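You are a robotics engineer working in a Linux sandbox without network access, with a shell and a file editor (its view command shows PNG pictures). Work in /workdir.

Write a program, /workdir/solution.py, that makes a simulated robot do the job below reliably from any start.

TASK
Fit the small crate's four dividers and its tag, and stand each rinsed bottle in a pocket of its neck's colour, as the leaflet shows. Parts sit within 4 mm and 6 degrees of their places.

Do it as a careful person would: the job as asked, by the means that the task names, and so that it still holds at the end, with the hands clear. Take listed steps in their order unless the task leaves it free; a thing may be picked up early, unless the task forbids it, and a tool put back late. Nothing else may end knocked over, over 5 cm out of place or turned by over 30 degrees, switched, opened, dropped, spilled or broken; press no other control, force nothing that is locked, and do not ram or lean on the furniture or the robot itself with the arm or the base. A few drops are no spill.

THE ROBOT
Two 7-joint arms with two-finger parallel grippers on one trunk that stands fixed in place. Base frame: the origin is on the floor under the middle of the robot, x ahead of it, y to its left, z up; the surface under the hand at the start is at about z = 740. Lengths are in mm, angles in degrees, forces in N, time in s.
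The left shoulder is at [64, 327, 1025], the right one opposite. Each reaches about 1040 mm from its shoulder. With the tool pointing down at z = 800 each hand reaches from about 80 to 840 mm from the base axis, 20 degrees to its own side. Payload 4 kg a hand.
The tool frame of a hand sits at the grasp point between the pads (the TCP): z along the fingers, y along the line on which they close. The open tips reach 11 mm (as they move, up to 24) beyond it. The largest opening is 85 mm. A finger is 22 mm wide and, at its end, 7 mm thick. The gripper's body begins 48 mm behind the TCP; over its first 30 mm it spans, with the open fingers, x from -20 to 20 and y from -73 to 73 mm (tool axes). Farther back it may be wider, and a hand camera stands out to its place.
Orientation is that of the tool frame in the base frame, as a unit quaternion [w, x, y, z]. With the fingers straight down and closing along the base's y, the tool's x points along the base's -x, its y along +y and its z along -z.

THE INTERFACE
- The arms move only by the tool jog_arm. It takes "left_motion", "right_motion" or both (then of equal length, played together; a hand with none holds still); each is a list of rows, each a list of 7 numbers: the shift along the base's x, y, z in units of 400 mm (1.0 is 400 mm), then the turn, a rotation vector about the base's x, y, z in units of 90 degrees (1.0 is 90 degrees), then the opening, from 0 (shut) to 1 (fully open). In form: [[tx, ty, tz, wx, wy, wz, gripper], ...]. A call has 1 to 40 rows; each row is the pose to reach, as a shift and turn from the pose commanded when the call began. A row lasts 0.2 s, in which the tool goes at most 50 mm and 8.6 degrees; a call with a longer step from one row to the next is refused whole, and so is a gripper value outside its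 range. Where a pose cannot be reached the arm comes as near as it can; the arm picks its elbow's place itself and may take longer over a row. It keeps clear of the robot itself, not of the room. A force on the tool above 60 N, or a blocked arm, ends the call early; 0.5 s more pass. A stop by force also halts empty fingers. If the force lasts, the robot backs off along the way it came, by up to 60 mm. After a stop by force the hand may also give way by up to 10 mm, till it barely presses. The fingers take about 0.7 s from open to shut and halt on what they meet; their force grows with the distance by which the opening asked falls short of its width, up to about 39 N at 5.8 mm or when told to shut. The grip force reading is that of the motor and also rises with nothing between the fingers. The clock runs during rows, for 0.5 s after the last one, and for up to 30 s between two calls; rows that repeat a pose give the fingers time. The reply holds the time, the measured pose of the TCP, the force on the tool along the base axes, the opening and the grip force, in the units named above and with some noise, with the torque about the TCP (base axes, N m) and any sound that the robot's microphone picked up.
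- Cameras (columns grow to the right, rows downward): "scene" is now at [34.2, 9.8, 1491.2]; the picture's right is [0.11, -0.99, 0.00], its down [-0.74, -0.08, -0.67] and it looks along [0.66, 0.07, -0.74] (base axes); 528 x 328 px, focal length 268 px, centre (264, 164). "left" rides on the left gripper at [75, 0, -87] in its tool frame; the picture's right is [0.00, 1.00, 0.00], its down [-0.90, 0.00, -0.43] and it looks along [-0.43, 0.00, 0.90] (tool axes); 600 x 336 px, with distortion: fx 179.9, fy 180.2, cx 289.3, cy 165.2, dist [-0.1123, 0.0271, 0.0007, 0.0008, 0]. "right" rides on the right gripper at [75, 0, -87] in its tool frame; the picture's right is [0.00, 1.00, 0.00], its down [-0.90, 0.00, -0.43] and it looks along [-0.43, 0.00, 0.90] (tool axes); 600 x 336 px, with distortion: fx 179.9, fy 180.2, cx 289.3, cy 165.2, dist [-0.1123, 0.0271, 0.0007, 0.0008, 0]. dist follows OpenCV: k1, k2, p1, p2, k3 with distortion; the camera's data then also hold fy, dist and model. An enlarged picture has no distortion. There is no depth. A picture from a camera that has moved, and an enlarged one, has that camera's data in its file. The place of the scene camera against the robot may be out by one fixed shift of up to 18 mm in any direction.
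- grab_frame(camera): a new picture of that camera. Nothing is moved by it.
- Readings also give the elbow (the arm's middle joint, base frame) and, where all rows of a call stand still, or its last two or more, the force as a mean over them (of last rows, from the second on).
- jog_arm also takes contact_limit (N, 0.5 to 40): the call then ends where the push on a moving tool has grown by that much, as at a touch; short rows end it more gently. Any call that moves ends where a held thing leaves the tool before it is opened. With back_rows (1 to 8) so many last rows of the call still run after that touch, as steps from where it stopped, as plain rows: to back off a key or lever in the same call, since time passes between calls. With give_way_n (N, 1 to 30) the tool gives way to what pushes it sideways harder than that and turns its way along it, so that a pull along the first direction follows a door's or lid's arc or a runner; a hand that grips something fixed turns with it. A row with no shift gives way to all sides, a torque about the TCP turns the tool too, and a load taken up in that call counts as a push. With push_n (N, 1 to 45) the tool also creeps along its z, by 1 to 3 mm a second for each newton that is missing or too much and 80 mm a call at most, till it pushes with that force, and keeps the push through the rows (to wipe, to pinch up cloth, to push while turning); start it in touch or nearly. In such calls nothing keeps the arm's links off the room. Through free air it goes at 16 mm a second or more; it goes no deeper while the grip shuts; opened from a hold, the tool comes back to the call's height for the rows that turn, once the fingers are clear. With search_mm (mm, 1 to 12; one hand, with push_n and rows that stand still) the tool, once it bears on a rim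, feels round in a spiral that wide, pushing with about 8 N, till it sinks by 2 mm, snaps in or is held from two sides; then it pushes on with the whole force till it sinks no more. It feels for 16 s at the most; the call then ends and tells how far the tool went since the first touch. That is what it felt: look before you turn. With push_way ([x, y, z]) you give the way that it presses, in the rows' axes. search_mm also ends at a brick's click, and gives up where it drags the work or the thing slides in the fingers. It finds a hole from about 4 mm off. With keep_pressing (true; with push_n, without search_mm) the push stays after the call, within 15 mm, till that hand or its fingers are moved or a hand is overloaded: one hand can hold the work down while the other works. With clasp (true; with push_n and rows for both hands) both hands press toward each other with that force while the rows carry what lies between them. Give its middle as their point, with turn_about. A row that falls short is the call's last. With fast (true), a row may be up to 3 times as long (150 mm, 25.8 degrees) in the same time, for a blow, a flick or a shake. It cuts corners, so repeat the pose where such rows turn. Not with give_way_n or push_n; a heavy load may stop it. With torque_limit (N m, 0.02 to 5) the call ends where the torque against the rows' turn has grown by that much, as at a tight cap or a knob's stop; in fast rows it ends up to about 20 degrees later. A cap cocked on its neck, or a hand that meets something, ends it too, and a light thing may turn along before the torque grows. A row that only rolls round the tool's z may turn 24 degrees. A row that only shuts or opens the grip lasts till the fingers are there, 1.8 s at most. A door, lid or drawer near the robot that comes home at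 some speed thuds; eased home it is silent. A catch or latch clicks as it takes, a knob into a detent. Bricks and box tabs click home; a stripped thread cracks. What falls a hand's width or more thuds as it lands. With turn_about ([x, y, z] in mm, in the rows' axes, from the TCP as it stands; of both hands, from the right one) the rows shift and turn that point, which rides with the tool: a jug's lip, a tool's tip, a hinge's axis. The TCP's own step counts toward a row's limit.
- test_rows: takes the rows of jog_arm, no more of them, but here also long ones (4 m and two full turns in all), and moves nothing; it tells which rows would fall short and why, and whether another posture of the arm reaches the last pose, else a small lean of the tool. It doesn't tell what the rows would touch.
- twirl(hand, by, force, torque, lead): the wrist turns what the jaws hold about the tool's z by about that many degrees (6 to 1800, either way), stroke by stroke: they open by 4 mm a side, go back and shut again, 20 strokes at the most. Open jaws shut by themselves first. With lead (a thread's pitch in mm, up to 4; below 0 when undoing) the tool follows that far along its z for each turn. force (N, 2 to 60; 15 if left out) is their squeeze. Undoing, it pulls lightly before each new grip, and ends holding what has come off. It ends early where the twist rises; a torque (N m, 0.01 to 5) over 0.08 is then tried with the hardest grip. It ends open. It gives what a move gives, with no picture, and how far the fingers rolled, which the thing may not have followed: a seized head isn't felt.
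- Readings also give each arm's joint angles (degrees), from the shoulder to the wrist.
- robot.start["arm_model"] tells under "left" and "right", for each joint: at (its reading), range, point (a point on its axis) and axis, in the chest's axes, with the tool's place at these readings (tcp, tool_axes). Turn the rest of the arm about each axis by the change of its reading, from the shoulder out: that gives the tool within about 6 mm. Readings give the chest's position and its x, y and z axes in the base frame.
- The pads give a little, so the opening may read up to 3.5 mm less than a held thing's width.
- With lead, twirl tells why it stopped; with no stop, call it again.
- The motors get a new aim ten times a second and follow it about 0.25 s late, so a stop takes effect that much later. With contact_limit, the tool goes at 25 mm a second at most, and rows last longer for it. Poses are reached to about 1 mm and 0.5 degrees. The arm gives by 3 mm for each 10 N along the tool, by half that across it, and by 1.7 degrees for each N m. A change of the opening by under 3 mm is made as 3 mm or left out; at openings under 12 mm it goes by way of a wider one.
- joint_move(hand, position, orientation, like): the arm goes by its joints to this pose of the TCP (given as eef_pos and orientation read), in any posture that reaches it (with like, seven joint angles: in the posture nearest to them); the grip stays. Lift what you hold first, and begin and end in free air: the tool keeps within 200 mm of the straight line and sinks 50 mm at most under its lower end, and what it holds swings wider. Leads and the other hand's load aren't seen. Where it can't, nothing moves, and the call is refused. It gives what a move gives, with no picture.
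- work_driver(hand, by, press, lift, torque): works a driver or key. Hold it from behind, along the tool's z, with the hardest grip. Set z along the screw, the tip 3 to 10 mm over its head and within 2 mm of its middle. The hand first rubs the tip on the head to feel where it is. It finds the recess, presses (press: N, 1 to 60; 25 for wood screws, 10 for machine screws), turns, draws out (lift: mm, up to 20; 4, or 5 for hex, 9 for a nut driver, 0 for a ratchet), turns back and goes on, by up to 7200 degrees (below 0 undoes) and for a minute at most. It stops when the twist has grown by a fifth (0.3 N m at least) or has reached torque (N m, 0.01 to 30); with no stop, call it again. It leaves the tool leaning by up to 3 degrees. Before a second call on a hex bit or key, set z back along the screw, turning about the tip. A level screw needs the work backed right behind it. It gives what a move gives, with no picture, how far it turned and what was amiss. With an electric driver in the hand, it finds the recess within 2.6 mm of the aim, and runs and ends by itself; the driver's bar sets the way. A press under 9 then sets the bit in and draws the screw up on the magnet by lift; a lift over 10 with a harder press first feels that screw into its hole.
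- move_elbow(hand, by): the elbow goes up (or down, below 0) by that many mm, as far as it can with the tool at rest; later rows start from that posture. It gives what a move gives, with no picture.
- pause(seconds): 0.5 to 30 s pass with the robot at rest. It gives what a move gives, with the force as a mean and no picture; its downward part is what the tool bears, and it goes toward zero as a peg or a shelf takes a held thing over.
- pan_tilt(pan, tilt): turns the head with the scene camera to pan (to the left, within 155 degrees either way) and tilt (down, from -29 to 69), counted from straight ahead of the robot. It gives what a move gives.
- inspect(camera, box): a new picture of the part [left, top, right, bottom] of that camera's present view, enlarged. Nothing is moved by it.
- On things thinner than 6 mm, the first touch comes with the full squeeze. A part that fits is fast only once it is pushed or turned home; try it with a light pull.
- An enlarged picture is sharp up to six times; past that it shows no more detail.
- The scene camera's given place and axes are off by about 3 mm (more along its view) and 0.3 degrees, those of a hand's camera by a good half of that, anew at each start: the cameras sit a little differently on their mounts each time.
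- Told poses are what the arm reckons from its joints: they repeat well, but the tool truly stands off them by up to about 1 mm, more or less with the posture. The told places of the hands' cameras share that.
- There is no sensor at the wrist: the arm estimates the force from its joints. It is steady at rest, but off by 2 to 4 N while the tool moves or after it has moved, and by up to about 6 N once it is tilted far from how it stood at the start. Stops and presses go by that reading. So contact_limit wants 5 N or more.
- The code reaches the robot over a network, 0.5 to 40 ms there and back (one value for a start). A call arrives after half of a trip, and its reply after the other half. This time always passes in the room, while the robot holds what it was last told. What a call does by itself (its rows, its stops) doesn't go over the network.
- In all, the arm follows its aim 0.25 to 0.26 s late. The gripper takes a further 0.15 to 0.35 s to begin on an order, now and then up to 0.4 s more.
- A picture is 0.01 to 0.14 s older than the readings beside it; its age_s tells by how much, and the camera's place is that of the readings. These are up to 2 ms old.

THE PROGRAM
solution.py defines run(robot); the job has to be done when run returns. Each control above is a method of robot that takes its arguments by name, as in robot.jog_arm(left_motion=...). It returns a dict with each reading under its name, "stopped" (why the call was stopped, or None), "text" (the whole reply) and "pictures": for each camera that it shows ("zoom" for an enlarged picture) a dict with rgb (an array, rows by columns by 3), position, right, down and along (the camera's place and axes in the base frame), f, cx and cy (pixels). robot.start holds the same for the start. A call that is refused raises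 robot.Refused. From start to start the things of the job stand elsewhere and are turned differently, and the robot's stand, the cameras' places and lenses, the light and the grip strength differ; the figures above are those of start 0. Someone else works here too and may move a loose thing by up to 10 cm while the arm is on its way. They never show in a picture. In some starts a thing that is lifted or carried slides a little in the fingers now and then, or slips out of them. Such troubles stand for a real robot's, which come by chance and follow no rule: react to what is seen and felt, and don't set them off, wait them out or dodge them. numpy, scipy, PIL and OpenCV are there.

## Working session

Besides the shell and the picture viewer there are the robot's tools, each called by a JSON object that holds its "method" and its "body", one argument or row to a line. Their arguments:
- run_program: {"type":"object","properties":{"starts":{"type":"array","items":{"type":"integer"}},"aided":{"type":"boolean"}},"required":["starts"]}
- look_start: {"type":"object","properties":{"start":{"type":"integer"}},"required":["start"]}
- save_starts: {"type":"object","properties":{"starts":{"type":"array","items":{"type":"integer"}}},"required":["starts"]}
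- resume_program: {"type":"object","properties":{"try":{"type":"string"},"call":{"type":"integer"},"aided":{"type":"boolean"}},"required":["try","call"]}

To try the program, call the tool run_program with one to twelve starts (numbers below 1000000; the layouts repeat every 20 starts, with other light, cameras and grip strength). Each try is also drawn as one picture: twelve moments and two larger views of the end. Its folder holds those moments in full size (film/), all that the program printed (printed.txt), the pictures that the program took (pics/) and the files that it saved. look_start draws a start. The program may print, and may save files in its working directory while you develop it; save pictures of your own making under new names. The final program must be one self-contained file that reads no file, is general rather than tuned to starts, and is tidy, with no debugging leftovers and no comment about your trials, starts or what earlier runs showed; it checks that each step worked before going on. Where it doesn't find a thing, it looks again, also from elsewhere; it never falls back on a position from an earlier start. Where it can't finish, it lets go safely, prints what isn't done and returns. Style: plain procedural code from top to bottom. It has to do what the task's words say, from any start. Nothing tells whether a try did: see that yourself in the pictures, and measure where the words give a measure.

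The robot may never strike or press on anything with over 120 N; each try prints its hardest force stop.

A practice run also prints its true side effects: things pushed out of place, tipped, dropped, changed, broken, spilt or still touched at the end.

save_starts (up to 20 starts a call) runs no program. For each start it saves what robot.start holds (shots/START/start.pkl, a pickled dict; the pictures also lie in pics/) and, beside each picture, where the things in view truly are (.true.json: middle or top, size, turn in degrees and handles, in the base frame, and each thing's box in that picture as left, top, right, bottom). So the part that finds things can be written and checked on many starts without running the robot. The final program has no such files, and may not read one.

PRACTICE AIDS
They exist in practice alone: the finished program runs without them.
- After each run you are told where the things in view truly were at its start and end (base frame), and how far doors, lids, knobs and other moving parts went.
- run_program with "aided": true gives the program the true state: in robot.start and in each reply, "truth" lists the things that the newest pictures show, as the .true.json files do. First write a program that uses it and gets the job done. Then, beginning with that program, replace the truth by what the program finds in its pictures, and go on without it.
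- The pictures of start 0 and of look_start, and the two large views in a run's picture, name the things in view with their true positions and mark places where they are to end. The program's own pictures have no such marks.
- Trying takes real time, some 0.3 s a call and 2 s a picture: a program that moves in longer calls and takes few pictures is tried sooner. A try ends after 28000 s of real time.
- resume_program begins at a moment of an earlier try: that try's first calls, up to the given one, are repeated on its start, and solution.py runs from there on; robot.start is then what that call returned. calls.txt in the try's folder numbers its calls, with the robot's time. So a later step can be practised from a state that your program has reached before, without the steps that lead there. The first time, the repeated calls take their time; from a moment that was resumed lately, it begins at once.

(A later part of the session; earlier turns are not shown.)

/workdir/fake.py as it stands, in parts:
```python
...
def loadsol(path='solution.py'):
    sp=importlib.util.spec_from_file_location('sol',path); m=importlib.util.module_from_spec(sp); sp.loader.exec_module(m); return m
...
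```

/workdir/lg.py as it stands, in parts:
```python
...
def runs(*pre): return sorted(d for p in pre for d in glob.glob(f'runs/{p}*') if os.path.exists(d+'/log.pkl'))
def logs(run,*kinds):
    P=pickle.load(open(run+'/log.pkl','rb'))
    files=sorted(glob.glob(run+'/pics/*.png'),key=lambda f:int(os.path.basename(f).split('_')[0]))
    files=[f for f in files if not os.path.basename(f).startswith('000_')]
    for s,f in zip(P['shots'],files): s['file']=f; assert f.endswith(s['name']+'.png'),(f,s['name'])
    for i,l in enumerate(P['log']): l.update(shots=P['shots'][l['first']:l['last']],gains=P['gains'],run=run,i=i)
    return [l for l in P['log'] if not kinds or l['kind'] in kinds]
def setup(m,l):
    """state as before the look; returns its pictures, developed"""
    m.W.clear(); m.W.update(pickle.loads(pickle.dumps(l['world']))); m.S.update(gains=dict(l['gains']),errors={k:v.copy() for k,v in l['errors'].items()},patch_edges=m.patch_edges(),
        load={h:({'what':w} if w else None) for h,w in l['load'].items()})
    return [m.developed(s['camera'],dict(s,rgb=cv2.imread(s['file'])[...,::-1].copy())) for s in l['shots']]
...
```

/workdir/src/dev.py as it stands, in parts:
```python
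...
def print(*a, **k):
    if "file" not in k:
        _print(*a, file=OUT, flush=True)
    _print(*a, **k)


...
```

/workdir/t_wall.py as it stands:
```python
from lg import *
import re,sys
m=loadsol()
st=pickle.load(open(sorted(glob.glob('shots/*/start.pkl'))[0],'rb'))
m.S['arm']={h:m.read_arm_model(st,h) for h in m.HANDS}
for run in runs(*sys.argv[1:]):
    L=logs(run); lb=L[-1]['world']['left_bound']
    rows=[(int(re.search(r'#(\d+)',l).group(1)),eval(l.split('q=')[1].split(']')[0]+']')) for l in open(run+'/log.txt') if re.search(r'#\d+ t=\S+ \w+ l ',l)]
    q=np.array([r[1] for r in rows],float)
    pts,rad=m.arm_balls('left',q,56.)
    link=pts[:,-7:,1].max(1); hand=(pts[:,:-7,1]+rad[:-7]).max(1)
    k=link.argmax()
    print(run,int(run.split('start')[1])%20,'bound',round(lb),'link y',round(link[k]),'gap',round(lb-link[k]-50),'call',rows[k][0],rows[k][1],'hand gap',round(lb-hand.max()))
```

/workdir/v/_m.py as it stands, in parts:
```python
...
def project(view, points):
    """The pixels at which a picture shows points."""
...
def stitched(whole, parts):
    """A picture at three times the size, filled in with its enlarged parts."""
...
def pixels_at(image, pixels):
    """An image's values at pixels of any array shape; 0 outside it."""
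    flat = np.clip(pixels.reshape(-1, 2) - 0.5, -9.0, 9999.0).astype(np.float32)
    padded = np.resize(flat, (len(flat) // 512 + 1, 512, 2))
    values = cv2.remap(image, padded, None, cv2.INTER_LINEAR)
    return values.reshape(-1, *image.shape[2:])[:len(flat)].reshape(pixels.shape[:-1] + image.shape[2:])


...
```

```bash
cd /workdir && sed -n 300,352p src/e_steps.py && cat fake.py && cat t_wall2.py && cat src/d_4parts.py
```

```text
def fit_divider(length, offset):
    what = "the long divider" if length == LONG else "a short divider"
    if (length, offset) in W["let_in"]:
        place = groove(length, offset)
        routes = [[along_line(place, z, place[2] + turn, tilt) for z in (PLATE_CARRY, RIM)]
                  for tilt in PLATE_TILTS for turn in (0.0, 180.0)]
        begin_route("left", what, routes, np.arange(len(routes)), 0.0)
        see_crate("left")
    else:
        bring_crate_into_reach()
        let_divider_in(what, length, offset)
    press_home("left", what, at_height(groove(length, offset), FLOOR + DIVIDER_HEIGHT), pose("left")[1])
    move("left", (at_height(pose("left")[0], PLATE_CARRY), pose("left")[1]))
    view = see_crate("left")
    if not divider_shows(view, length, groove(length, offset)):
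        raise Setback(f"{what} is not in its grooves")


# ---------------------------------------------------------------------------- the bottles

def level_path(start, goal, spare):
    """The corners of a level path for a carried bottle, round those that stand."""
    shoulder = S["arm"]["left"]["shoulder"][:2]
    ends = np.array([start[:2], goal[:2]])
    grid = np.mgrid[220:900:40, -300:600:40].reshape(2, -1).T
    out = np.linalg.norm(grid - shoulder, axis=1)
    usable = ((out > 260.0) & (out < np.linalg.norm(ends - shoulder, axis=1).max())
              & (grid[:, 0] < ends[:, 0].max() + 30.0) & (grid[:, 1] < W["left_bound"] - 110.0))
    nodes = np.vstack([ends, grid[usable]])
    gap = np.full((len(nodes), len(nodes)), 999.0)
    for bottle in W["bottles"]:
        if bottle is not spare and is_upright(bottle):
            gap = np.minimum(gap, segment_distance(bottle["foot"][:2], nodes[:, None], nodes[None]))
    cost = (np.linalg.norm(nodes[:, None] - nodes[None], axis=-1) + 60.0
            + 10.0 * penalty(gap, 56.0, 68.0) + 4.0 * np.maximum(0.0, 90.0 - gap))
    total, before = dijkstra(cost, indices=1, return_predecessors=True)
    if total[0] > 10.0 * UNFIT:
        raise Setback("the bottles leave no way through")
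    path = [0]
    while path[-1] != 1:
        path.append(before[path[-1]])
    return nodes[path]


def delivery(corners, target, yaws, tilt):
    """The poses along a level path, turning evenly from one yaw to the other, and down to the target."""
    run = np.cumsum([0.0, *np.linalg.norm(np.diff(corners, axis=0), axis=1)])
    turned = yaws[0] + wrapped(yaws[1] - yaws[0]) * run / max(run[-1], 1.0)
    return ([(at_height(corner, BOTTLE_CARRY), pointing(yaw, tilt)) for corner, yaw in zip(corners, turned)]
            + [(target + UP * COLLAR_GRIP, pointing(turned[-1], tilt))])


"""Kinematic stand-in for the robot: checks planning on the saved layouts."""
import sys, pickle, importlib.util, numpy as np, io, contextlib, time
from scipy.spatial.transform import Rotation
import lay
def loadsol(path='solution.py'):
    sp=importlib.util.spec_from_file_location('sol',path); m=importlib.util.module_from_spec(sp); sp.loader.exec_module(m); return m
class Refused(Exception): pass
class Fake:
    Refused=Refused
    def __init__(s,m,i,shift=None):
        s.m=m; s.start=pickle.load(open(f'shots/{i}/start.pkl','rb')); s.t=0.
        s.q={h:np.array(s.start[h+'_joint angles']) for h in m.HANDS}; s.o={h:85. for h in m.HANDS}
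        s.held={h:None for h in m.HANDS}; s.T=[]; s.maxy=0; s.notes=[]
        T=lay.things(i); tub=[t for t in T if t['name']=='small tub'][0]
        for t in T:
            if 'yaw' not in t: continue
            R=m.yawed(t['yaw'])
            if 'bottle' in t['name'] and t['tilt']>30:
                ax=m.yawed(tub['yaw']+(90 if t['name'][0]=='p' else 270))[:,0]; R=m.frame(ax,m.UP)
            s.T.append(dict(name=t['name'],p=np.array(t['centre'],float),R=R))
        if shift: shift(s.T)
    def pose(s,h):
        p,R,_,_=s.m.forward(h,s.q[h]); return p[0],R[0]
    def reply(s,stopped=None):
        r={'stopped':stopped,'time':round(s.t,1),'text':''}
        for h in s.m.HANDS:
            p,R=s.pose(h); x,y,z,w=Rotation.from_matrix(R).as_quat()
            r.update({h+'_eef_pos':np.round(p,1).tolist(),h+'_orientation':[w,x,y,z],h+'_joint angles':s.q[h].tolist(),h+'_opening':s.o[h],h+'_contact_force':0,h+'_moment':0})
        return r
    def follow(s,h):
        p,R=s.pose(h); pts,rad=s.m.arm_balls(h,s.q[h],s.o[h]); y=(pts[0,:,1]+rad).max(); s.maxy=max(s.maxy,y)
        if y>s.m.W.get('left_bound',999)+3: print('OVER',round(y),(pts[0,:,1]+rad).argmax(),s.q[h].round())
        for t,dp,dR in s.held[h] or []: t['p']=p+R@dp; t['R']=R@dR
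    def jog_arm(s,left_motion=None,right_motion=None,contact_limit=None):
        h='left' if left_motion else 'right'; rows=np.array(left_motion or right_motion); m=s.m
        assert len(rows)<=40,len(rows)
        p0,R0=s.pose(h); last=(p0,R0); s.t+=.5
        for row in rows:
            p,R=p0+row[:3]*400,m.turn_by(row[3:6]*90)@R0
            d=np.linalg.norm(p-last[0]); a=np.linalg.norm(m.turn_between(last[1],R))
            assert d<=50 and a<=8.6,(d,a)
            s.t+=max(.2,d/25 if contact_limit else 0)
            q,miss=m.inverse(h,p[None],R[None],s.q[h][None],8); s.q[h]=q[0]; last=(p,R)
            if miss[0]>3: s.notes.append(f'miss {h} {miss[0]:.0f} at {p.round()}')
            s.follow(h)
        g=rows[-1,6]*85; p,R=s.pose(h)
        if g>1:
            if abs(g-s.o[h])>1: s.t+=1
            s.o[h]=g
            if s.held[h]:
                t=s.held[h][0][0]; s.held[h]=None
                if not any(s.held[k] and s.held[k][0][0] is t for k in s.held):
                    c=[u for u in s.T if u['name']=='small crate'][0]
                    if 'divider' in t['name']: t['p'][2]=801
                    if 'tag' in t['name']: t['p'][2]=852.5
                    if 'bottle' in t['name'] and t['R'][2,2]>.9: t['p'][2]=860
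        elif s.o[h]>0 and not s.held[h]:
            s.t+=1; s.o[h]=0.
            for t in s.T:
                l=t['R'].T@(p-t['p']); n=t['name']; w=None
                if 'bottle' in n and np.hypot(l[0],l[1])<8 and abs(l[2])<114: w=37.6 if l[2]>70 else 58.5
                if 'divider' in n and 'rack' not in n and abs(l[0])<40 and abs(l[1])<5 and 0<l[2]<60: w=2.7
                if 'tag' in n and np.hypot(l[0],l[1])<8 and 0<l[2]<42: w=50.2
                if n=='small crate' and abs(abs(l[1])-75)<5 and abs(l[0])<130 and l[2]<62: w=13.
                if w:
                    ts=[t]+([u for u in s.T if 'divider' in u['name'] and np.linalg.norm((u['p']-t['p'])[:2])<85] if w==13. else [])
                    s.held[h]=[(u,R.T@(u['p']-p),R.T@u['R']) for u in ts]; s.o[h]=w; break
        if contact_limit==10.0:
            s.q[h]=m.inverse(h,(p+m.UP*12)[None],R[None],s.q[h][None],8)[0][0]; return s.reply('touch')
        return s.reply()
    def joint_move(s,hand,position,orientation,like):
        a=s.q[hand].copy(); b=np.array(like); s.t+=1+abs(a-b).max()/20
        for f in np.linspace(0,1,12): s.q[hand]=a+f*(b-a); s.follow(hand)
        return s.reply()
    def pause(s,seconds): s.t+=seconds+.5; return s.reply()
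    def pan_tilt(s,**k): s.t+=1.3; return s.reply()
    def truth(s):
        return [dict(name=t['name'],centre=np.round(t['p'],1).tolist(),yaw=s.m.heading(t['R'][:,0]),tilt=float(np.degrees(np.arccos(np.clip(t['R'][2,2],-1,1))))) for t in s.T]
    def grab_frame(s,camera): return {'pictures':{camera:s.start['pictures'][camera]},'truth':s.truth()}
    def inspect(s,camera,box): return {'pictures':{'zoom':s.start['pictures'][camera]},'truth':s.truth()}
def one(i,path='v/fakesol.py',shift=None):
    m=loadsol(path); m.S['try_above']=True; f=Fake(m,i,shift); out=io.StringIO(); t0=time.process_time()
    try:
        with contextlib.redirect_stdout(out): m.run(f)
    except Exception as e:
        import traceback; out.write(traceback.format_exc())
    txt=out.getvalue(); open(f'v/fake{i}.txt','w').write(txt); L=txt.strip().split('\n')
    costs=[l.split('cost ')[1].split()[0].split('.')[0] for l in L if l.startswith('CHOOSE')]
    print(i,f"t={f.t:.0f} cpu={time.process_time()-t0:.0f} maxy={f.maxy:.0f}/{m.W['left_bound']:.0f}",[l.split('reach')[1] for l in L if l.startswith('SURVEY')][:1],'costs',' '.join(costs),'|',L[-1][:90],flush=True)
    for l in sorted(set([l for l in L if l.startswith(('Setback','While'))]))[:6]+f.notes[:3]: print('     ',l[:150])
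if __name__=='__main__':
    for i in (map(int,sys.argv[1:]) if sys.argv[1:] else range(20)): one(i)
from lg import *
m=loadsol()
by={}
for run in runs('014','015','020','013'):
    by.setdefault(int(run.split('start')[1])%20,run)
print(sorted(by))
ims=[]
for n,run in sorted(by.items()):
    L=logs(run,'survey'); l=L[min(1,len(L)-1)]
    V=setup(m,l); v=m.stitched(V[0],V[1:10])
    x,y=np.mgrid[1000:150:-2.5,750:250:-2.5]
    im=m.pixels_at(v['rgb'],m.project(v,np.stack([x,y,0*x+740],-1)))
    im=(np.clip(im[...,::-1]*1.2,0,1)*255).astype(np.uint8).copy()
    lb=logs(run)[-1]['world']['left_bound']
    for yy in (400,500,600,700): cv2.line(im,(int((750-yy)/2.5),330),(int((750-yy)/2.5),340),(0,0,0),1)
    cv2.line(im,(int((750-lb)/2.5),0),(int((750-lb)/2.5),340),(0,0,255),1)
    cv2.putText(im,f'{n} {lb:.0f}',(5,15),0,.5,(255,0,0),1)
    ims.append(im)
cv2.imwrite('v/wall.png',tile(ims,7))
# ---------------------------------------------------------------------------- tub, rack, dividers and tag in pictures

def find_tub(view):
    """The tub's place by its rim, or None."""
    def rim(out, sides):
        (x, y), run = TUB_HALF + out, np.linspace(-0.7, 0.7, 6)
        return ([(side * x, t * y, TUB_RIM) for side in (1, -1) for t in run]
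                + [(t * x, side * y, TUB_RIM) for side in sides for t in run])

    marks = [("teal", 1.0, rim(-5.0, (1, -1))), ("teal", -0.6, rim(5.0, (1,))), ("teal", -0.3, rim(14.0, (1,)))]
    place, match = search(view, marks, (560.0, -250.0), 380.0, 4.0, np.arange(-135.0, -44.0, 2.0))
    return place if match > 0.6 else None


def find_rack(view):
    """The rack's place by its near side, which no divider hides, or None."""
    x, y = RACK_HALF
    run = np.linspace(-0.97 * x, 0.97 * x, 14)
    marks = [("brown", 1.0, [(t, 4.0 - y, RACK_TOP) for t in run] + [(t, -y, TABLE + 6.0) for t in run]),
             ("brown", -1.0, [(t, -y - 2.0, TABLE) for t in run]),
             ("brown", -0.5, [(t, -y - ahead, TABLE) for t in run for ahead in (15.0, 35.0)]),
             ("brown", -2.0, [(side * (x + 5.0), -y, TABLE + h) for side in (1, -1) for h in (8.0, 22.0)])]
    place = search(view, marks, (450.0, 120.0), 320.0, 4.0, np.arange(-140.0, -39.0, 2.0))[0]
    place, match = search(view, marks, place, 20.0, 1.0, place[2] + np.arange(-3.0, 3.1, 0.5))
    return place if match > 0.5 else None


def top_run(length):
    """Places along a divider's top edge, clear of the long one's slots."""
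    run = np.linspace(-length / 2 + 4.0, length / 2 - 4.0, 20)
    return run[abs(run - PITCH * np.round(run / PITCH)) > 7.0] if length == LONG else run


def leaning_top(lean):
    """The height of a divider's top edge that is so far beside its slot; far out, it wedges in the slot's mouth."""
    if abs(lean) < 13.0:
        return RACK_FLOOR + DIVIDER_HEIGHT
    return RACK_TOP - 200.0 / abs(lean) + math.sqrt(DIVIDER_HEIGHT ** 2 - lean ** 2)


def rough_plate(view, length, near, top, reach):
    """The place near another at which a divider's top edge shows as a light line, and how well it does."""
    marks = [("light", 1.0, [(t, 0.0, top) for t in top_run(length)]),
             ("light", -0.5, [(side * (length / 2 + t), 0.0, top) for side in (1, -1) for t in (1.0, 3.0, 6.0, 9.0)])]
    return search(view, marks, near, reach, 1.0, near[2] + np.arange(-3.0, 3.1, 0.5))


def plate_outline(view, x, length, top, ends):
    """The measures are the x, y and yaw of a divider's top edge; ends names the rounded corners to use."""
    edges = [((t, side * THICK / 2, top), (1, 0, 0), (0, side, 0)) for t in top_run(length) for side in (1, -1)]
    eye = (view["position"] - at_height(x, top - CORNER)) @ yawed(x[2])
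    for end in ends:
        centre = end * (length / 2 - CORNER)
        out = end * unit([eye[2], 0.0, centre - eye[0]])
        edges += [([centre, 0.0, top - CORNER] + CORNER * out, (0, 1, 0), out)] * 4
    points, along, outward = (np.array(column, float) for column in zip(*edges))
    return (view, placed(x, points), along @ yawed(x[2]).T, outward @ yawed(x[2]).T,
            np.full(len(edges), "light"), np.full(len(edges), ""))


def rough_tag(view, near, top, reach):
    """The place near another at which the tag shows with its top at that height, and how well it does."""
    x = TAG_WIDTH / 2
    marks = [("blue", 1.0, [(t, 0.0, top - down) for t in (3.0 - x, 0.0, x - 3.0) for down in (3.0, 36.0, 44.0)]),
             ("blue", -0.5, [(t, 0.0, top + 5.0) for t in (-15.0, 0.0, 15.0)]
              + [(side * (x + 3.0), 0.0, top - down) for side in (1, -1) for down in (5.0, 20.0, 40.0)])]
    return search(view, marks, near, reach, 1.5, near[2] + np.arange(-6.0, 6.1, 2.0))


def tag_outline(view, x, top):
    """The measures are the tag's x, y and yaw."""
    run, across, _ = (view["position"] - at_height(x, top)) @ yawed(x[2])
    edges = [((t, -np.sign(across) * THICK / 2, top), (1, 0, 0), (0, 0, 1)) for t in np.linspace(-19.0, 19.0, 8)]
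    for side in (1, -1):
        y = np.sign(across) * np.sign(TAG_WIDTH / 2 - side * run) * THICK / 2
        edges += [((side * TAG_WIDTH / 2, y, top - down), (0, 0, 1), (side, 0, 0))
                  for down in np.linspace(7.0, 45.0, 6)]
    points, along, outward = (np.array(column, float) for column in zip(*edges))
    return (view, placed(x, points), along @ yawed(x[2]).T, outward @ yawed(x[2]).T,
            np.full(len(edges), "blue"), np.full(len(edges), ""))
```

View /workdir/v/wall.png

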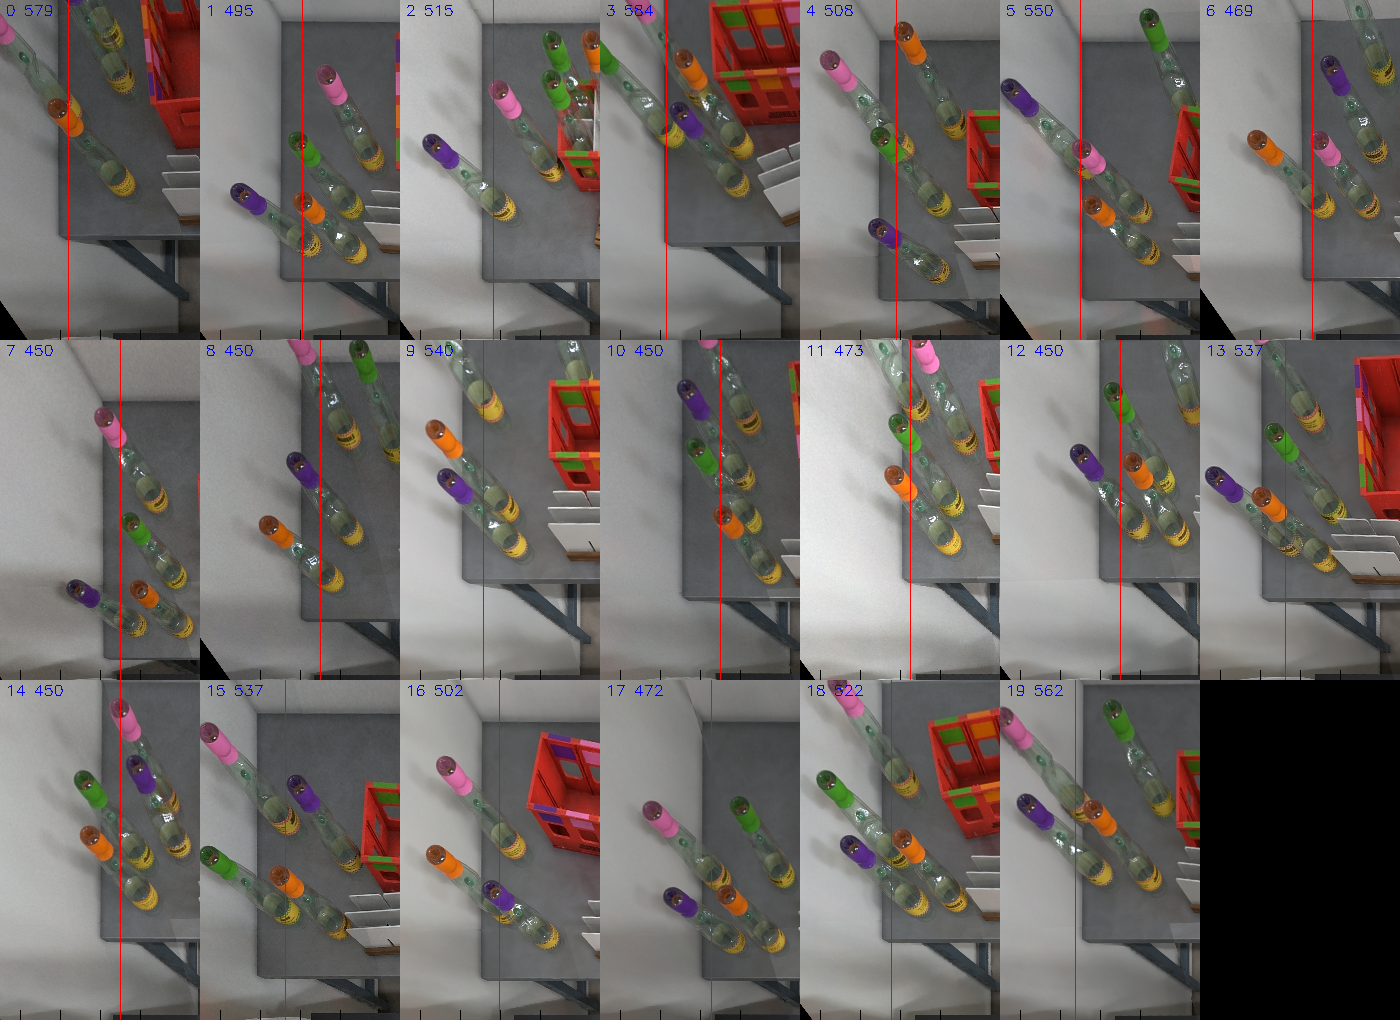

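```bash
cd /workdir && cat src/d_1core.py | head -70 && cat lg.py && ls -d */ | head -50; grep -n "blocked" -B6 -A3 $(ls -d tries/020*125* runs/020*125* 2>/dev/null | head -1)/log.txt | cut -c1-250 | head -40
```

```text
# ---------------------------------------------------------------------------- finding things in pictures

def share(rgb, colour):
    """How surely pixels have a colour, from 0 to 1."""
    hue, saturation, value = np.moveaxis(cv2.cvtColor(rgb, cv2.COLOR_RGB2HSV), -1, 0)
    middle, width, least, most = HUES[colour]
    return (np.clip((width - abs(wrapped(hue - middle))) / 4.0 + 0.5, 0.0, 1.0)
            * np.clip((value - 0.06) / 0.04, 0.0, 1.0)
            * np.clip(np.minimum(saturation - least, most - saturation) / 0.1 + 0.5, 0.0, 1.0))


def pixels_at(image, pixels):
    """An image's values at pixels of any array shape; 0 outside it."""
    flat = np.clip(pixels.reshape(-1, 2) - 0.5, -9.0, 9999.0).astype(np.float32)
    padded = np.resize(flat, (len(flat) // 512 + 1, 512, 2))
    values = cv2.remap(image, padded, None, cv2.INTER_LINEAR)
    return values.reshape(-1, *image.shape[2:])[:len(flat)].reshape(pixels.shape[:-1] + image.shape[2:])


def colour_map(view, colour):
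    """How surely each pixel has a colour; "light" stands for thin lines that are lighter than both their sides."""
    if colour not in view["maps"]:
        rgb = cv2.GaussianBlur(view["rgb"], (0, 0), 0.7)
        if colour == "light":
            beside = cv2.morphologyEx(rgb.min(-1), cv2.MORPH_OPEN, cv2.getStructuringElement(cv2.MORPH_ELLIPSE, (7, 7)))
            view["maps"][colour] = (np.clip(8.0 * (rgb.min(-1) - beside) / (beside + 0.1) - 0.2, 0.0, 1.0)
                                    * np.clip(8.0 * (rgb.min(-1) / (rgb.max(-1) + 1e-3) - 0.62), 0.0, 1.0))
        else:
            view["maps"][colour] = share(rgb, colour)
    return view["maps"][colour]


def shows(view, colour, points):
    """How surely the picture shows a colour at points of the room."""
    return pixels_at(colour_map(view, colour), project(view, points))


def search(view, marks, middle, reach, step, yaws):
    """The place (x, y, yaw) at which a thing's marks match best, and how well, up to 1.

    Marks are a colour, a weight and points in the thing's frame; under 0 the colour must be absent.
    """
    size = 2 * round(reach / step) + 1
    rim = math.ceil(max(np.hypot(p[0], p[1]) for _, _, points in marks for p in points) / step) + 1
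    x, y = (np.mgrid[:size + 2 * rim, :size + 2 * rim] - size // 2 - rim) * step + np.reshape(middle[:2], (2, 1, 1))
    layers = {(colour, z): shows(view, colour, np.stack([x, y, np.full(x.shape, z)], -1))
              for colour, z in {(colour, p[2]) for colour, _, points in marks for p in points}}
    best = np.array([*middle[:2], yaws[0]]), -np.inf
    for yaw in yaws:
        total = np.zeros((size, size), np.float32)
        for colour, weight, points in marks:
            for p, (i, j, _) in zip(points, np.rint(placed((0.0, 0.0, yaw), points) / step).astype(int) + rim):
                total += weight * layers[colour, p[2]][i:i + size, j:j + size]
        total = cv2.GaussianBlur(total, (3, 3), 0.6)
        i, j = np.unravel_index(total.argmax(), total.shape)
        if total[i, j] > best[1]:
            best = np.array([x[i + rim, 0], y[0, j + rim], yaw]), total[i, j]
    return best[0], best[1] / sum(weight * len(points) for _, weight, points in marks if weight > 0)


def find_edges(view, points, along, outward, inside, beyond, reach):
    """Seek each edge of an outline within reach of where it is expected.

    The edges run along one direction and have a colour inside them; beyond may name the
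    colour outside. Returned are their normals in the picture, how far along these they lie,
    the pixels to a mm, and which of them were found.
    """
    pixels = project(view, points)
    tangent = unit(project(view, points + 0.5 * along) - pixels + 1e-9)
    normal = tangent[:, ::-1] * [1.0, -1.0]
"""offline access to dev logs (log.pkl)"""
from tr import loadsol, draw, tile
import glob,os,pickle,cv2,numpy as np
np.set_printoptions(precision=2,suppress=True,linewidth=200)
def runs(*pre): return sorted(d for p in pre for d in glob.glob(f'runs/{p}*') if os.path.exists(d+'/log.pkl'))
def logs(run,*kinds):
    P=pickle.load(open(run+'/log.pkl','rb'))
    files=sorted(glob.glob(run+'/pics/*.png'),key=lambda f:int(os.path.basename(f).split('_')[0]))
    files=[f for f in files if not os.path.basename(f).startswith('000_')]
    for s,f in zip(P['shots'],files): s['file']=f; assert f.endswith(s['name']+'.png'),(f,s['name'])
    for i,l in enumerate(P['log']): l.update(shots=P['shots'][l['first']:l['last']],gains=P['gains'],run=run,i=i)
    return [l for l in P['log'] if not kinds or l['kind'] in kinds]
def setup(m,l):
    """state as before the look; returns its pictures, developed"""
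    m.W.clear(); m.W.update(pickle.loads(pickle.dumps(l['world']))); m.S.update(gains=dict(l['gains']),errors={k:v.copy() for k,v in l['errors'].items()},patch_edges=m.patch_edges(),
        load={h:({'what':w} if w else None) for h,w in l['load'].items()})
    return [m.developed(s['camera'],dict(s,rgb=cv2.imread(s['file'])[...,::-1].copy())) for s in l['shots']]
def named(l,n): return [t for t in l['truth'] if t['name']==n]
def nearest(l,n,p): return min(named(l,n),key=lambda t:np.linalg.norm(np.array(t['centre'])[:2]-p[:2]))
def tplace(t): return np.array([*t['centre'][:2],t['yaw']],float)
def tcrate(m,l): return m.place_in(tplace(named(l,'small crate')[0]),-4.5,0)
def bgr(v,sc=1): return cv2.resize((np.clip(v['rgb'][...,::-1],0,1)*255).astype(np.uint8),None,fx=sc,fy=sc,interpolation=cv2.INTER_CUBIC)
__pycache__/
pics/
runs/
shots/
src/
src_bak5/
src_bak6/
src_bak7/
start0/
v/
435-  #584 t=792.0 jog l p=[536.6, 14.5, 960.5] F=[-3.1, 0.1, -0.6] M=[0.1, -0.43, 0.08] o=56.4 q=[155, -47, 116, 97, 11, 36, 54]  
436-  #585 t=793.5 jog l p=[536.5, 15.3, 1031.2] F=[-1.5, -0.1, -1.4] M=[-0.04, -0.21, 0.04] o=56.4 q=[153, -42, 111, 91, 9, 46, 52]  
437-  #586 t=794.8 jog l p=[524.7, 77.6, 1032.3] F=[-1.8, -1.2, -0.8] M=[0.06, -0.25, 0.07] o=56.4 q=[142, -42, 106, 95, 7, 48, 58]  
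438-CRATE left None [ 0.9  0.1 -0.1] 0.30 0.30 
439-BOTTLE left purple [536.8  14.  746.1] [-0.2 -1.   0.1] 0.69 MISS 0.6
440-===== purple bottle 2 t 797.1 cpu 58
441:  #593 t=799.1 joi l p=[523.1, 77.7, 1035.6] F=[-1.7, 0.5, -0.4] M=[0.03, -0.08, 0.06] o=56.4 q=[142, -40, 108, 95, 5, 48, 60]  stopped (left hand): the arm was blocked (upper arm on something outside); the commanded p
442:Setback with purple bottle 2: stopped (left hand): the arm was blocked (upper arm on something outside); the commanded pose is now the measured one
443-  #594 t=801.4 joi l p=[511.8, 156.7, 1198.0] F=[-1.8, -0.4, -0.2] M=[0.26, -0.13, -0.07] o=56.4 q=[106, -13, 81, 90, 3, 59, 45]  
444-  #595 t=806.8 joi l p=[419.8, 328.6, 1301.3] F=[-1.8, -1.3, -0.7] M=[0.22, -0.22, -0.04] o=56.4 q=[0, -8, 0, 72, 0, 90, 0]  
445-SURVEY crate [ 520.7  122.5 -100.1] [ 0.9  0.1 -0.1] plates 0 tag [311.   44.5 -90. ] scene [4.  0.2 9.3] bottles 8 puL[ 1.7 -0.1 -1. ]
```

```bash
cd /workdir && export OMP_NUM_THREADS=1 && cat > t_edge.py <<'EOF'
from lg import *
m=loadsol()
def table_end(view):
    x, y = np.mgrid[350:850:10, 400:760:2].astype(float)
    light = np.log(m.pixels_at(view["rgb"].max(-1), m.project(view, np.stack([x, y, np.full(x.shape, m.TABLE)], -1))) + 0.02)
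    step = np.median(light[:, 4:] - light[:, :-4], axis=0)
    step = np.convolve(step,[1/3]*3,'same')
    k=abs(step).argmax()
    rest=abs(step).copy(); rest[max(0,k-7):k+8]=0
    return y[0, k + 2], step[k], rest.max()
by={}
for run in runs('013','014','015','016','017','018','019','020'):
    n=int(run.split('start')[1])%20
    L=logs(run,'survey')
    for l in L[1:2]+L[-1:]:
        V=setup(m,l); v=m.stitched(V[0],V[1:10])
        by.setdefault(n,[]).append((table_end(v),logs(run)[-1]['world']['left_bound']))
for n,r in sorted(by.items()):
    print(n,'lb',round(r[0][1]),' '.join(f'{a[0]:.0f}({a[1]:.2f}/{a[2]:.2f})' for a,_ in r[:8]))
EOF
time python3 t_edge.py
```

```text
0 lb 579 606(0.38/0.04)
1 lb 495 550(0.40/0.05) 550(0.40/0.05) 544(0.43/0.06) 544(0.44/0.07)
2 lb 515 548(0.42/0.05) 548(0.42/0.05) 546(0.42/0.05) 544(0.43/0.06) 544(0.40/0.05) 544(0.40/0.05) 544(0.40/0.04) 544(0.40/0.04)
3 lb 584 592(0.39/0.06) 592(0.39/0.06) 598(0.42/0.06) 598(0.42/0.06)
4 lb 508 554(0.34/0.07) 546(0.41/0.06) 546(0.41/0.07) 548(0.40/0.05) 548(0.40/0.05) 546(0.41/0.06) 546(0.42/0.07)
5 lb 550 548(0.33/0.05) 548(0.34/0.05) 546(0.35/0.04) 546(0.35/0.04) 548(0.34/0.05) 548(0.34/0.05) 548(0.33/0.05) 548(0.41/0.04)
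6 lb 469 498(0.39/0.04) 498(0.41/0.04) 498(0.38/0.05) 498(0.39/0.05) 496(0.39/0.06) 496(0.39/0.06) 496(0.39/0.06) 496(0.40/0.06)
7 lb 450 494(0.42/0.05) 494(0.44/0.04)
8 lb 450 500(0.35/0.06) 500(0.35/0.06) 498(0.37/0.06) 498(0.37/0.07) 498(0.35/0.07) 498(0.45/0.05)
9 lb 540 596(0.38/0.06) 598(0.37/0.05) 598(0.37/0.05) 598(0.45/0.05)
10 lb 450 546(0.39/0.06) 546(0.38/0.06) 548(0.43/0.05) 548(0.43/0.05) 548(0.39/0.06) 548(0.39/0.06)
11 lb 473 498(0.21/0.03) 496(0.22/0.04) 498(0.21/0.05) 496(0.44/0.05)
12 lb 450 504(0.36/0.04)
13 lb 537 598(0.44/0.05) 596(0.49/0.05) 598(0.39/0.06) 598(0.40/0.07)
14 lb 450 500(0.26/0.04) 500(0.26/0.04)
15 lb 537 610(0.39/0.05)
16 lb 502 548(0.33/0.08) 548(0.32/0.07)
17 lb 472 496(0.38/0.06) 496(0.38/0.06) 496(0.41/0.05) 496(0.42/0.04) 496(0.42/0.05) 496(0.43/0.05)
18 lb 522 548(0.28/0.07) 548(0.28/0.07)
19 lb 562 546(0.36/0.05) 546(0.36/0.05) 546(0.41/0.04) 546(0.41/0.04) 546(0.42/0.05) 546(0.42/0.05)
real	0m45.788s
user	0m51.339s
sys	0m2.119s
```

```bash
cd /workdir && export OMP_NUM_THREADS=1 && python3 t_wall.py 013 014 016 017 018 019 020 | sort -k2,2n | cut -c1-150; ls runs | tr '\n' ' '
```

```text
runs/014_start121 1 bound 495 link y 400 gap 45 call 191 [-22, 24, -54, 118, 26, 50, 47] hand gap 11
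runs/016_start161 1 bound 493 link y 402 gap 41 call 184 [-22, 25, -54, 118, 26, 50, 46] hand gap 89
runs/013_start122 2 bound 515 link y 403 gap 62 call 110 [-27, 21, -59, 98, 18, 72, 65] hand gap 11
runs/016_start162 2 bound 515 link y 402 gap 62 call 134 [-28, 20, -59, 99, 18, 71, 65] hand gap 115
runs/017_start162 2 bound 514 link y 414 gap 50 call 180 [-14, 50, -49, 78, 39, 69, 143] hand gap 110
runs/018_start162 2 bound 515 link y 407 gap 58 call 393 [-18, 33, -56, 82, 28, 79, 62] hand gap 111
runs/019_start182 2 bound 525 link y 400 gap 74 call 219 [-27, 20, -59, 99, 18, 72, 66] hand gap 83
runs/020_start182 2 bound 525 link y 436 gap 39 call 372 [39, -23, 26, 126, 31, 39, -33] hand gap 0
runs/014_start123 3 bound 584 link y 454 gap 80 call 944 [-26, 40, -25, 70, 23, 48, -15] hand gap 13
runs/014_start124 4 bound 508 link y 398 gap 60 call 1 [-26, 20, -46, 89, 15, 77, 158] hand gap 11
runs/016_start164 4 bound 506 link y 340 gap 116 call 60 [-2, 15, -36, 93, 9, 75, 52] hand gap 103
runs/017_start164 4 bound 507 link y 340 gap 117 call 45 [-2, 15, -36, 93, 9, 75, 52] hand gap 108
runs/018_start164 4 bound 506 link y 402 gap 54 call 211 [-25, 22, -53, 119, 22, 50, 47] hand gap 107
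runs/013_start125 5 bound 550 link y 479 gap 21 call 1071 [142, -39, 110, 95, 2, 48, 63] hand gap 15
runs/019_start125 5 bound 549 link y 346 gap 154 call 206 [4, -20, -20, 106, 10, 57, -27] hand gap 149
runs/020_start125 5 bound 549 link y 490 gap 10 call 570 [142, -42, 106, 95, 7, 49, 58] hand gap 9
runs/014_start126 6 bound 469 link y 432 gap -13 call 295 [-36, 23, -80, 106, 40, 48, -36] hand gap 0
runs/016_start166 6 bound 464 link y 346 gap 69 call 161 [-7, 11, -34, 103, 6, 68, 62] hand gap 60
runs/017_start166 6 bound 464 link y 337 gap 77 call 28 [2, -8, 2, 72, 0, 90, 0] hand gap 61
runs/018_start166 6 bound 464 link y 346 gap 68 call 174 [4, -20, -20, 106, 11, 57, -28] hand gap 59
runs/014_start127 7 bound 450 link y 355 gap 45 call 362 [-5, 32, -5, 80, 3, 68, -27] hand gap -3
runs/014_start128 8 bound 450 link y 360 gap 40 call 252 [38, -6, 13, 116, 43, 73, -103] hand gap 15
runs/019_start188 8 bound 450 link y 336 gap 64 call 46 [1, -8, 0, 72, 0, 90, 0] hand gap 52
runs/020_start188 8 bound 450 link y 363 gap 37 call 385 [43, -6, 17, 117, 44, 74, -103] hand gap 15
runs/014_start129 9 bound 540 link y 376 gap 115 call 97 [-8, 42, -44, 90, 32, 62, 46] hand gap 137
runs/014_start130 10 bound 450 link y 367 gap 33 call 148 [-5, 60, -25, 48, -3, 68, 77] hand gap 47
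runs/016_start170 10 bound 450 link y 357 gap 43 call 139 [-6, 29, -11, 119, -35, 36, 116] hand gap 46
runs/014_start131 11 bound 473 link y 342 gap 81 call 262 [3, -17, -19, 98, 6, 70, -23] hand gap 69
runs/014_start132 12 bound 450 link y 377 gap 23 call 467 [-8, 42, -58, 72, 30, 57, 13] hand gap 35
runs/014_start133 13 bound 537 link y 452 gap 34 call 174 [-32, 32, -53, 112, 32, 52, 53] hand gap 9
runs/017_start173 13 bound 541 link y 452 gap 38 call 273 [-32, 32, -54, 113, 32, 52, 53] hand gap 137
runs/014_start134 14 bound 450 link y 371 gap 29 call 284 [-10, 29, -28, 81, -1, 50, 33] hand gap 21
runs/017_start177 17 bound 479 link y 392 gap 37 call 1 [-16, 29, -51, 80, 22, 81, 145] hand gap 76
runs/018_start177 17 bound 478 link y 392 gap 36 call 1 [-16, 29, -51, 80, 22, 81, 145] hand gap 74
runs/016_start179 19 bound 556 link y 413 gap 93 call 151 [-12, 59, -63, 70, 51, 79, 134] hand gap 152
runs/017_start179 19 bound 558 link y 345 gap 163 call 46 [-2, 32, -49, 81, 24, 78, 49] hand gap 153
002_start1 003_start0 004_start7 005_start0 006_start7 007_start1 007_start7 008_start1 008_start7 009_start1 010_start20 010_start23 010_start33 010_start36 011_start100 011_start101 011_start102 011_start103 011_start104 011_start105 011_start106 011_start107 011_start108 011_start109 011_start110 011_start111 012_start112 012_start113 012_start114 012_start115 012_start116 012_start117 012_start118 012_start119 013_start122 013_start125 014_start121 014_start123 014_start124 014_start126 014_start127 014_start128 014_start129 014_start130 014_start131 014_start132 014_start133 014_start134 015_start140 015_start142 015_start143 015_start145 015_start149 015_start150 015_start151 015_start155 015_start156 015_start157 015_start158 015_start159 016_start161 016_start162 016_start164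 016_start166 016_start170 016_start179 017_start162 017_start164 017_start166 017_start173 017_start177 017_start179 018_start162 018_start164 018_start166 018_start177 019_start125 019_start182 019_start188 020_start125 020_start182 020_start188 
```

```bash
cd /workdir && grep -n -B12 -A6 '#295 ' runs/014_start126/log.txt | cut -c1-170; echo; grep -n -B22 -A2 '#570 ' runs/020_start125/log.txt | cut -c1-170
```

```text
219-CRATE left the orange bottle [0.1 0.4 0.2] 0.61 0.61 
220-  #284 t=383.1 jog l p=[579.5, 99.1, 1094.4] F=[0.1, -0.6, -3.2] M=[0.14, 0.05, 0.08] o=36.0 q=[-19, 32, -72, 83, 44, 63, -32]  
221-  #285 t=391.1 jog l p=[579.8, 97.9, 961.2] F=[0.3, -1.0, -3.5] M=[0.15, -0.04, 0.04] o=36.0 q=[-14, 37, -61, 99, 57, 44, -46] lim stopped in row 22 (left hand): the 
222-  #286 t=392.6 jog l p=[580.0, 99.0, 961.3] F=[0.5, -1.4, -0.1] M=[0.27, 0.09, 0.02] o=56.4 q=[-15, 38, -62, 99, 56, 45, -45]  
223-  #287 t=394.1 jog l p=[579.9, 98.8, 1031.7] F=[0.1, -0.3, -0.2] M=[0.11, 0.01, -0.11] o=56.4 q=[-17, 34, -67, 91, 48, 54, -37]  
224-  #288 t=395.7 jog l p=[490.0, 137.5, 1030.2] F=[1.3, -2.4, 1.6] M=[0.31, 0.29, 0.14] o=56.4 q=[-35, 23, -79, 108, 42, 46, -37]  
225-INSIDE orange-necked bottle [580.0, 97.0, 860.0] -20.0 0  call 290
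226-NEW marble [580.0, 97.0, 896.0] None None  call 290
227-NEW marble [507.0, 164.0, 896.0] None None  call 291
228-CRATE left None [0.1 0.4 0.1] 0.75 0.75 
229-BOTTLE left orange [580.2  97.6 746.2] [0.2 0.6 0.2] 0.85 MISS 1.3
230-===== orange bottle 2 t 397.8 cpu 21
231:  #295 t=399.1 jog l p=[490.1, 137.4, 1040.8] F=[-0.4, -1.4, -2.0] M=[0.02, -0.13, 0.04] o=56.4 q=[-36, 23, -80, 106, 40, 48, -36]  
232-  #296 t=403.4 joi l p=[419.6, 329.2, 1301.4] F=[0.0, -1.4, -0.3] M=[0.32, -0.12, 0.08] o=56.4 q=[-1, -8, -1, 72, 0, 90, 0]  
233-CHOOSE right 72 -> 2 cost 15.1 prior 0.0 [-49.4  40.  -83.   84.3  45.3  93.8 145.3]
234-  #297 t=405.6 jog r p=[419.8, -328.6, 1301.5] F=[0.5, 1.1, -1.0] M=[-0.23, -0.04, -0.19] o=67.9 q=[-1, -8, -1, 72, 0, 90, 0]  
235-  #298 t=413.6 joi r p=[487.7, -407.0, 1047.9] F=[-0.6, 2.4, -0.5] M=[-0.29, -0.18, -0.07] o=67.9 q=[-49, 39, -82, 84, 44, 93, 146]  
236-  #299 t=415.1 jog r p=[487.9, -406.3, 920.3] F=[-1.2, 0.0, -0.8] M=[0.06, -0.22, -0.02] o=67.9 q=[-48, 47, -75, 99, 53, 77, 136]  
237-NEW centring cup [514.0, -583.0, 768.0] -90.0 0  call 301

401-  #545 t=733.3 joi r p=[419.5, -329.2, 1300.9] F=[0.1, 0.8, -0.3] M=[-0.02, 0.06, 0.1] o=85.3 q=[-3, -8, -2, 72, -1, 90, 1]  
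402-===== purple bottle 1 t 733.3 cpu 55
403-  #546 t=734.5 jog l p=[489.5, 84.0, 1042.3] F=[-0.6, -1.1, -1.2] M=[0.26, -0.12, -0.07] o=55.6 q=[18, 18, -11, 88, -3, 62, 28]  
404-CHOOSE left 196 -> 127 cost 41.8 prior 18.3 [ 19.6  18.2  11.8 100.2  41.8  60.3 -99.1]
405-  #547 t=738.0 joi l p=[418.9, 328.6, 1301.5] F=[-1.8, -0.5, -0.8] M=[0.28, -0.25, 0.05] o=55.6 q=[0, -8, 0, 72, 0, 90, 0]  
406-  #548 t=743.7 joi l p=[530.3, 439.4, 1038.8] F=[-1.0, -0.1, 1.2] M=[0.12, 0.04, -0.09] o=55.6 q=[18, 18, 10, 100, 42, 61, -100]  
407-  #549 t=744.8 jog l p=[531.3, 439.6, 1025.3] F=[-1.6, 0.1, 2.2] M=[0.24, -0.09, -0.03] o=55.6 q=[19, 19, 11, 102, 43, 59, -102]  
408-BOTTLE left purple [556.1 506.8 740.1] [ 0.1 -0.2  0.1] 0.81 
409-  #553 t=747.5 jog l p=[555.8, 507.3, 1024.7] F=[-1.4, 0.4, 0.2] M=[0.26, -0.09, -0.15] o=55.6 q=[10, 21, 13, 98, 42, 53, -93]  
410-  #554 t=748.9 jog l p=[556.4, 506.7, 991.0] F=[-2.9, 0.7, 1.3] M=[0.19, -0.31, -0.16] o=55.6 q=[11, 24, 14, 102, 44, 48, -98]  
411-  #555 t=750.8 jog l p=[556.1, 506.9, 955.0] F=[-1.8, -2.3, 1.0] M=[0.66, -0.15, 0.12] o=55.6 q=[12, 27, 15, 105, 47, 43, -102] lim 
412-  #556 t=752.9 jog l p=[556.1, 506.9, 954.8] F=[-3.6, -1.6, 1.3] M=[0.55, -0.29, -0.17] o=35.6 q=[12, 27, 15, 105, 47, 43, -103]  
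413-  #557 t=754.6 jog l p=[556.1, 507.0, 1095.4] F=[-2.7, -0.6, -4.9] M=[0.38, -0.17, -0.18] o=35.6 q=[10, 17, 12, 90, 38, 62, -84]  
414-  #558 t=758.8 jog l p=[340.1, 140.2, 1094.4] F=[-2.8, -0.2, -6.1] M=[0.21, -0.49, 0.09] o=35.6 q=[47, -22, 0, 127, 22, 39, -34]  
415-  #559 t=761.0 jog l p=[420.0, 19.7, 1095.0] F=[-2.0, -0.5, -4.0] M=[0.17, 0.02, 0.03] o=35.6 q=[110, -8, 74, 113, -13, 33, 32]  
416-  #560 t=763.0 jog l p=[537.0, 14.5, 1094.6] F=[-3.1, 0.0, -3.7] M=[0.22, -0.19, 0.35] o=35.6 q=[153, -38, 109, 83, 5, 55, 51]  
417-HELD purple-necked bottle [538.0, 12.0, 994.0] -11.0 3 [-62.6  -0.3  79.3] call 562
418-HELD marble [537.0, 13.0, 1030.0] None None [-40.3   0.5  51. ] call 562
419-CRATE left the purple bottle [ 0.4  0.8 -0.1] 0.04 0.06 0.61 0.61 SCENE
420-  #567 t=773.3 jog l p=[537.7, 14.6, 961.3] F=[-1.3, 0.6, -2.9] M=[0.06, 0.01, 0.05] o=35.6 q=[155, -46, 116, 97, 10, 36, 54] lim stopped in row 22 (left hand): the f
421-  #568 t=774.8 jog l p=[537.8, 14.6, 961.3] F=[-2.1, 0.7, 0.6] M=[0.06, -0.06, 0.24] o=56.4 q=[155, -47, 116, 97, 11, 37, 54]  
422-  #569 t=776.3 jog l p=[537.5, 15.6, 1032.1] F=[-2.8, 1.7, -0.6] M=[-0.25, -0.26, 0.16] o=56.4 q=[153, -42, 111, 90, 8, 46, 52]  
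423:  #570 t=777.7 jog l p=[525.8, 77.8, 1031.6] F=[-2.1, -2.8, -0.8] M=[0.37, -0.1, 0.15] o=56.4 q=[142, -42, 106, 95, 7, 49, 58]  
424-INSIDE purple-necked bottle [538.0, 10.0, 860.0] -12.0 0  call 572
425-NEW marble [549.0, 82.0, 896.0] None None  call 572
```

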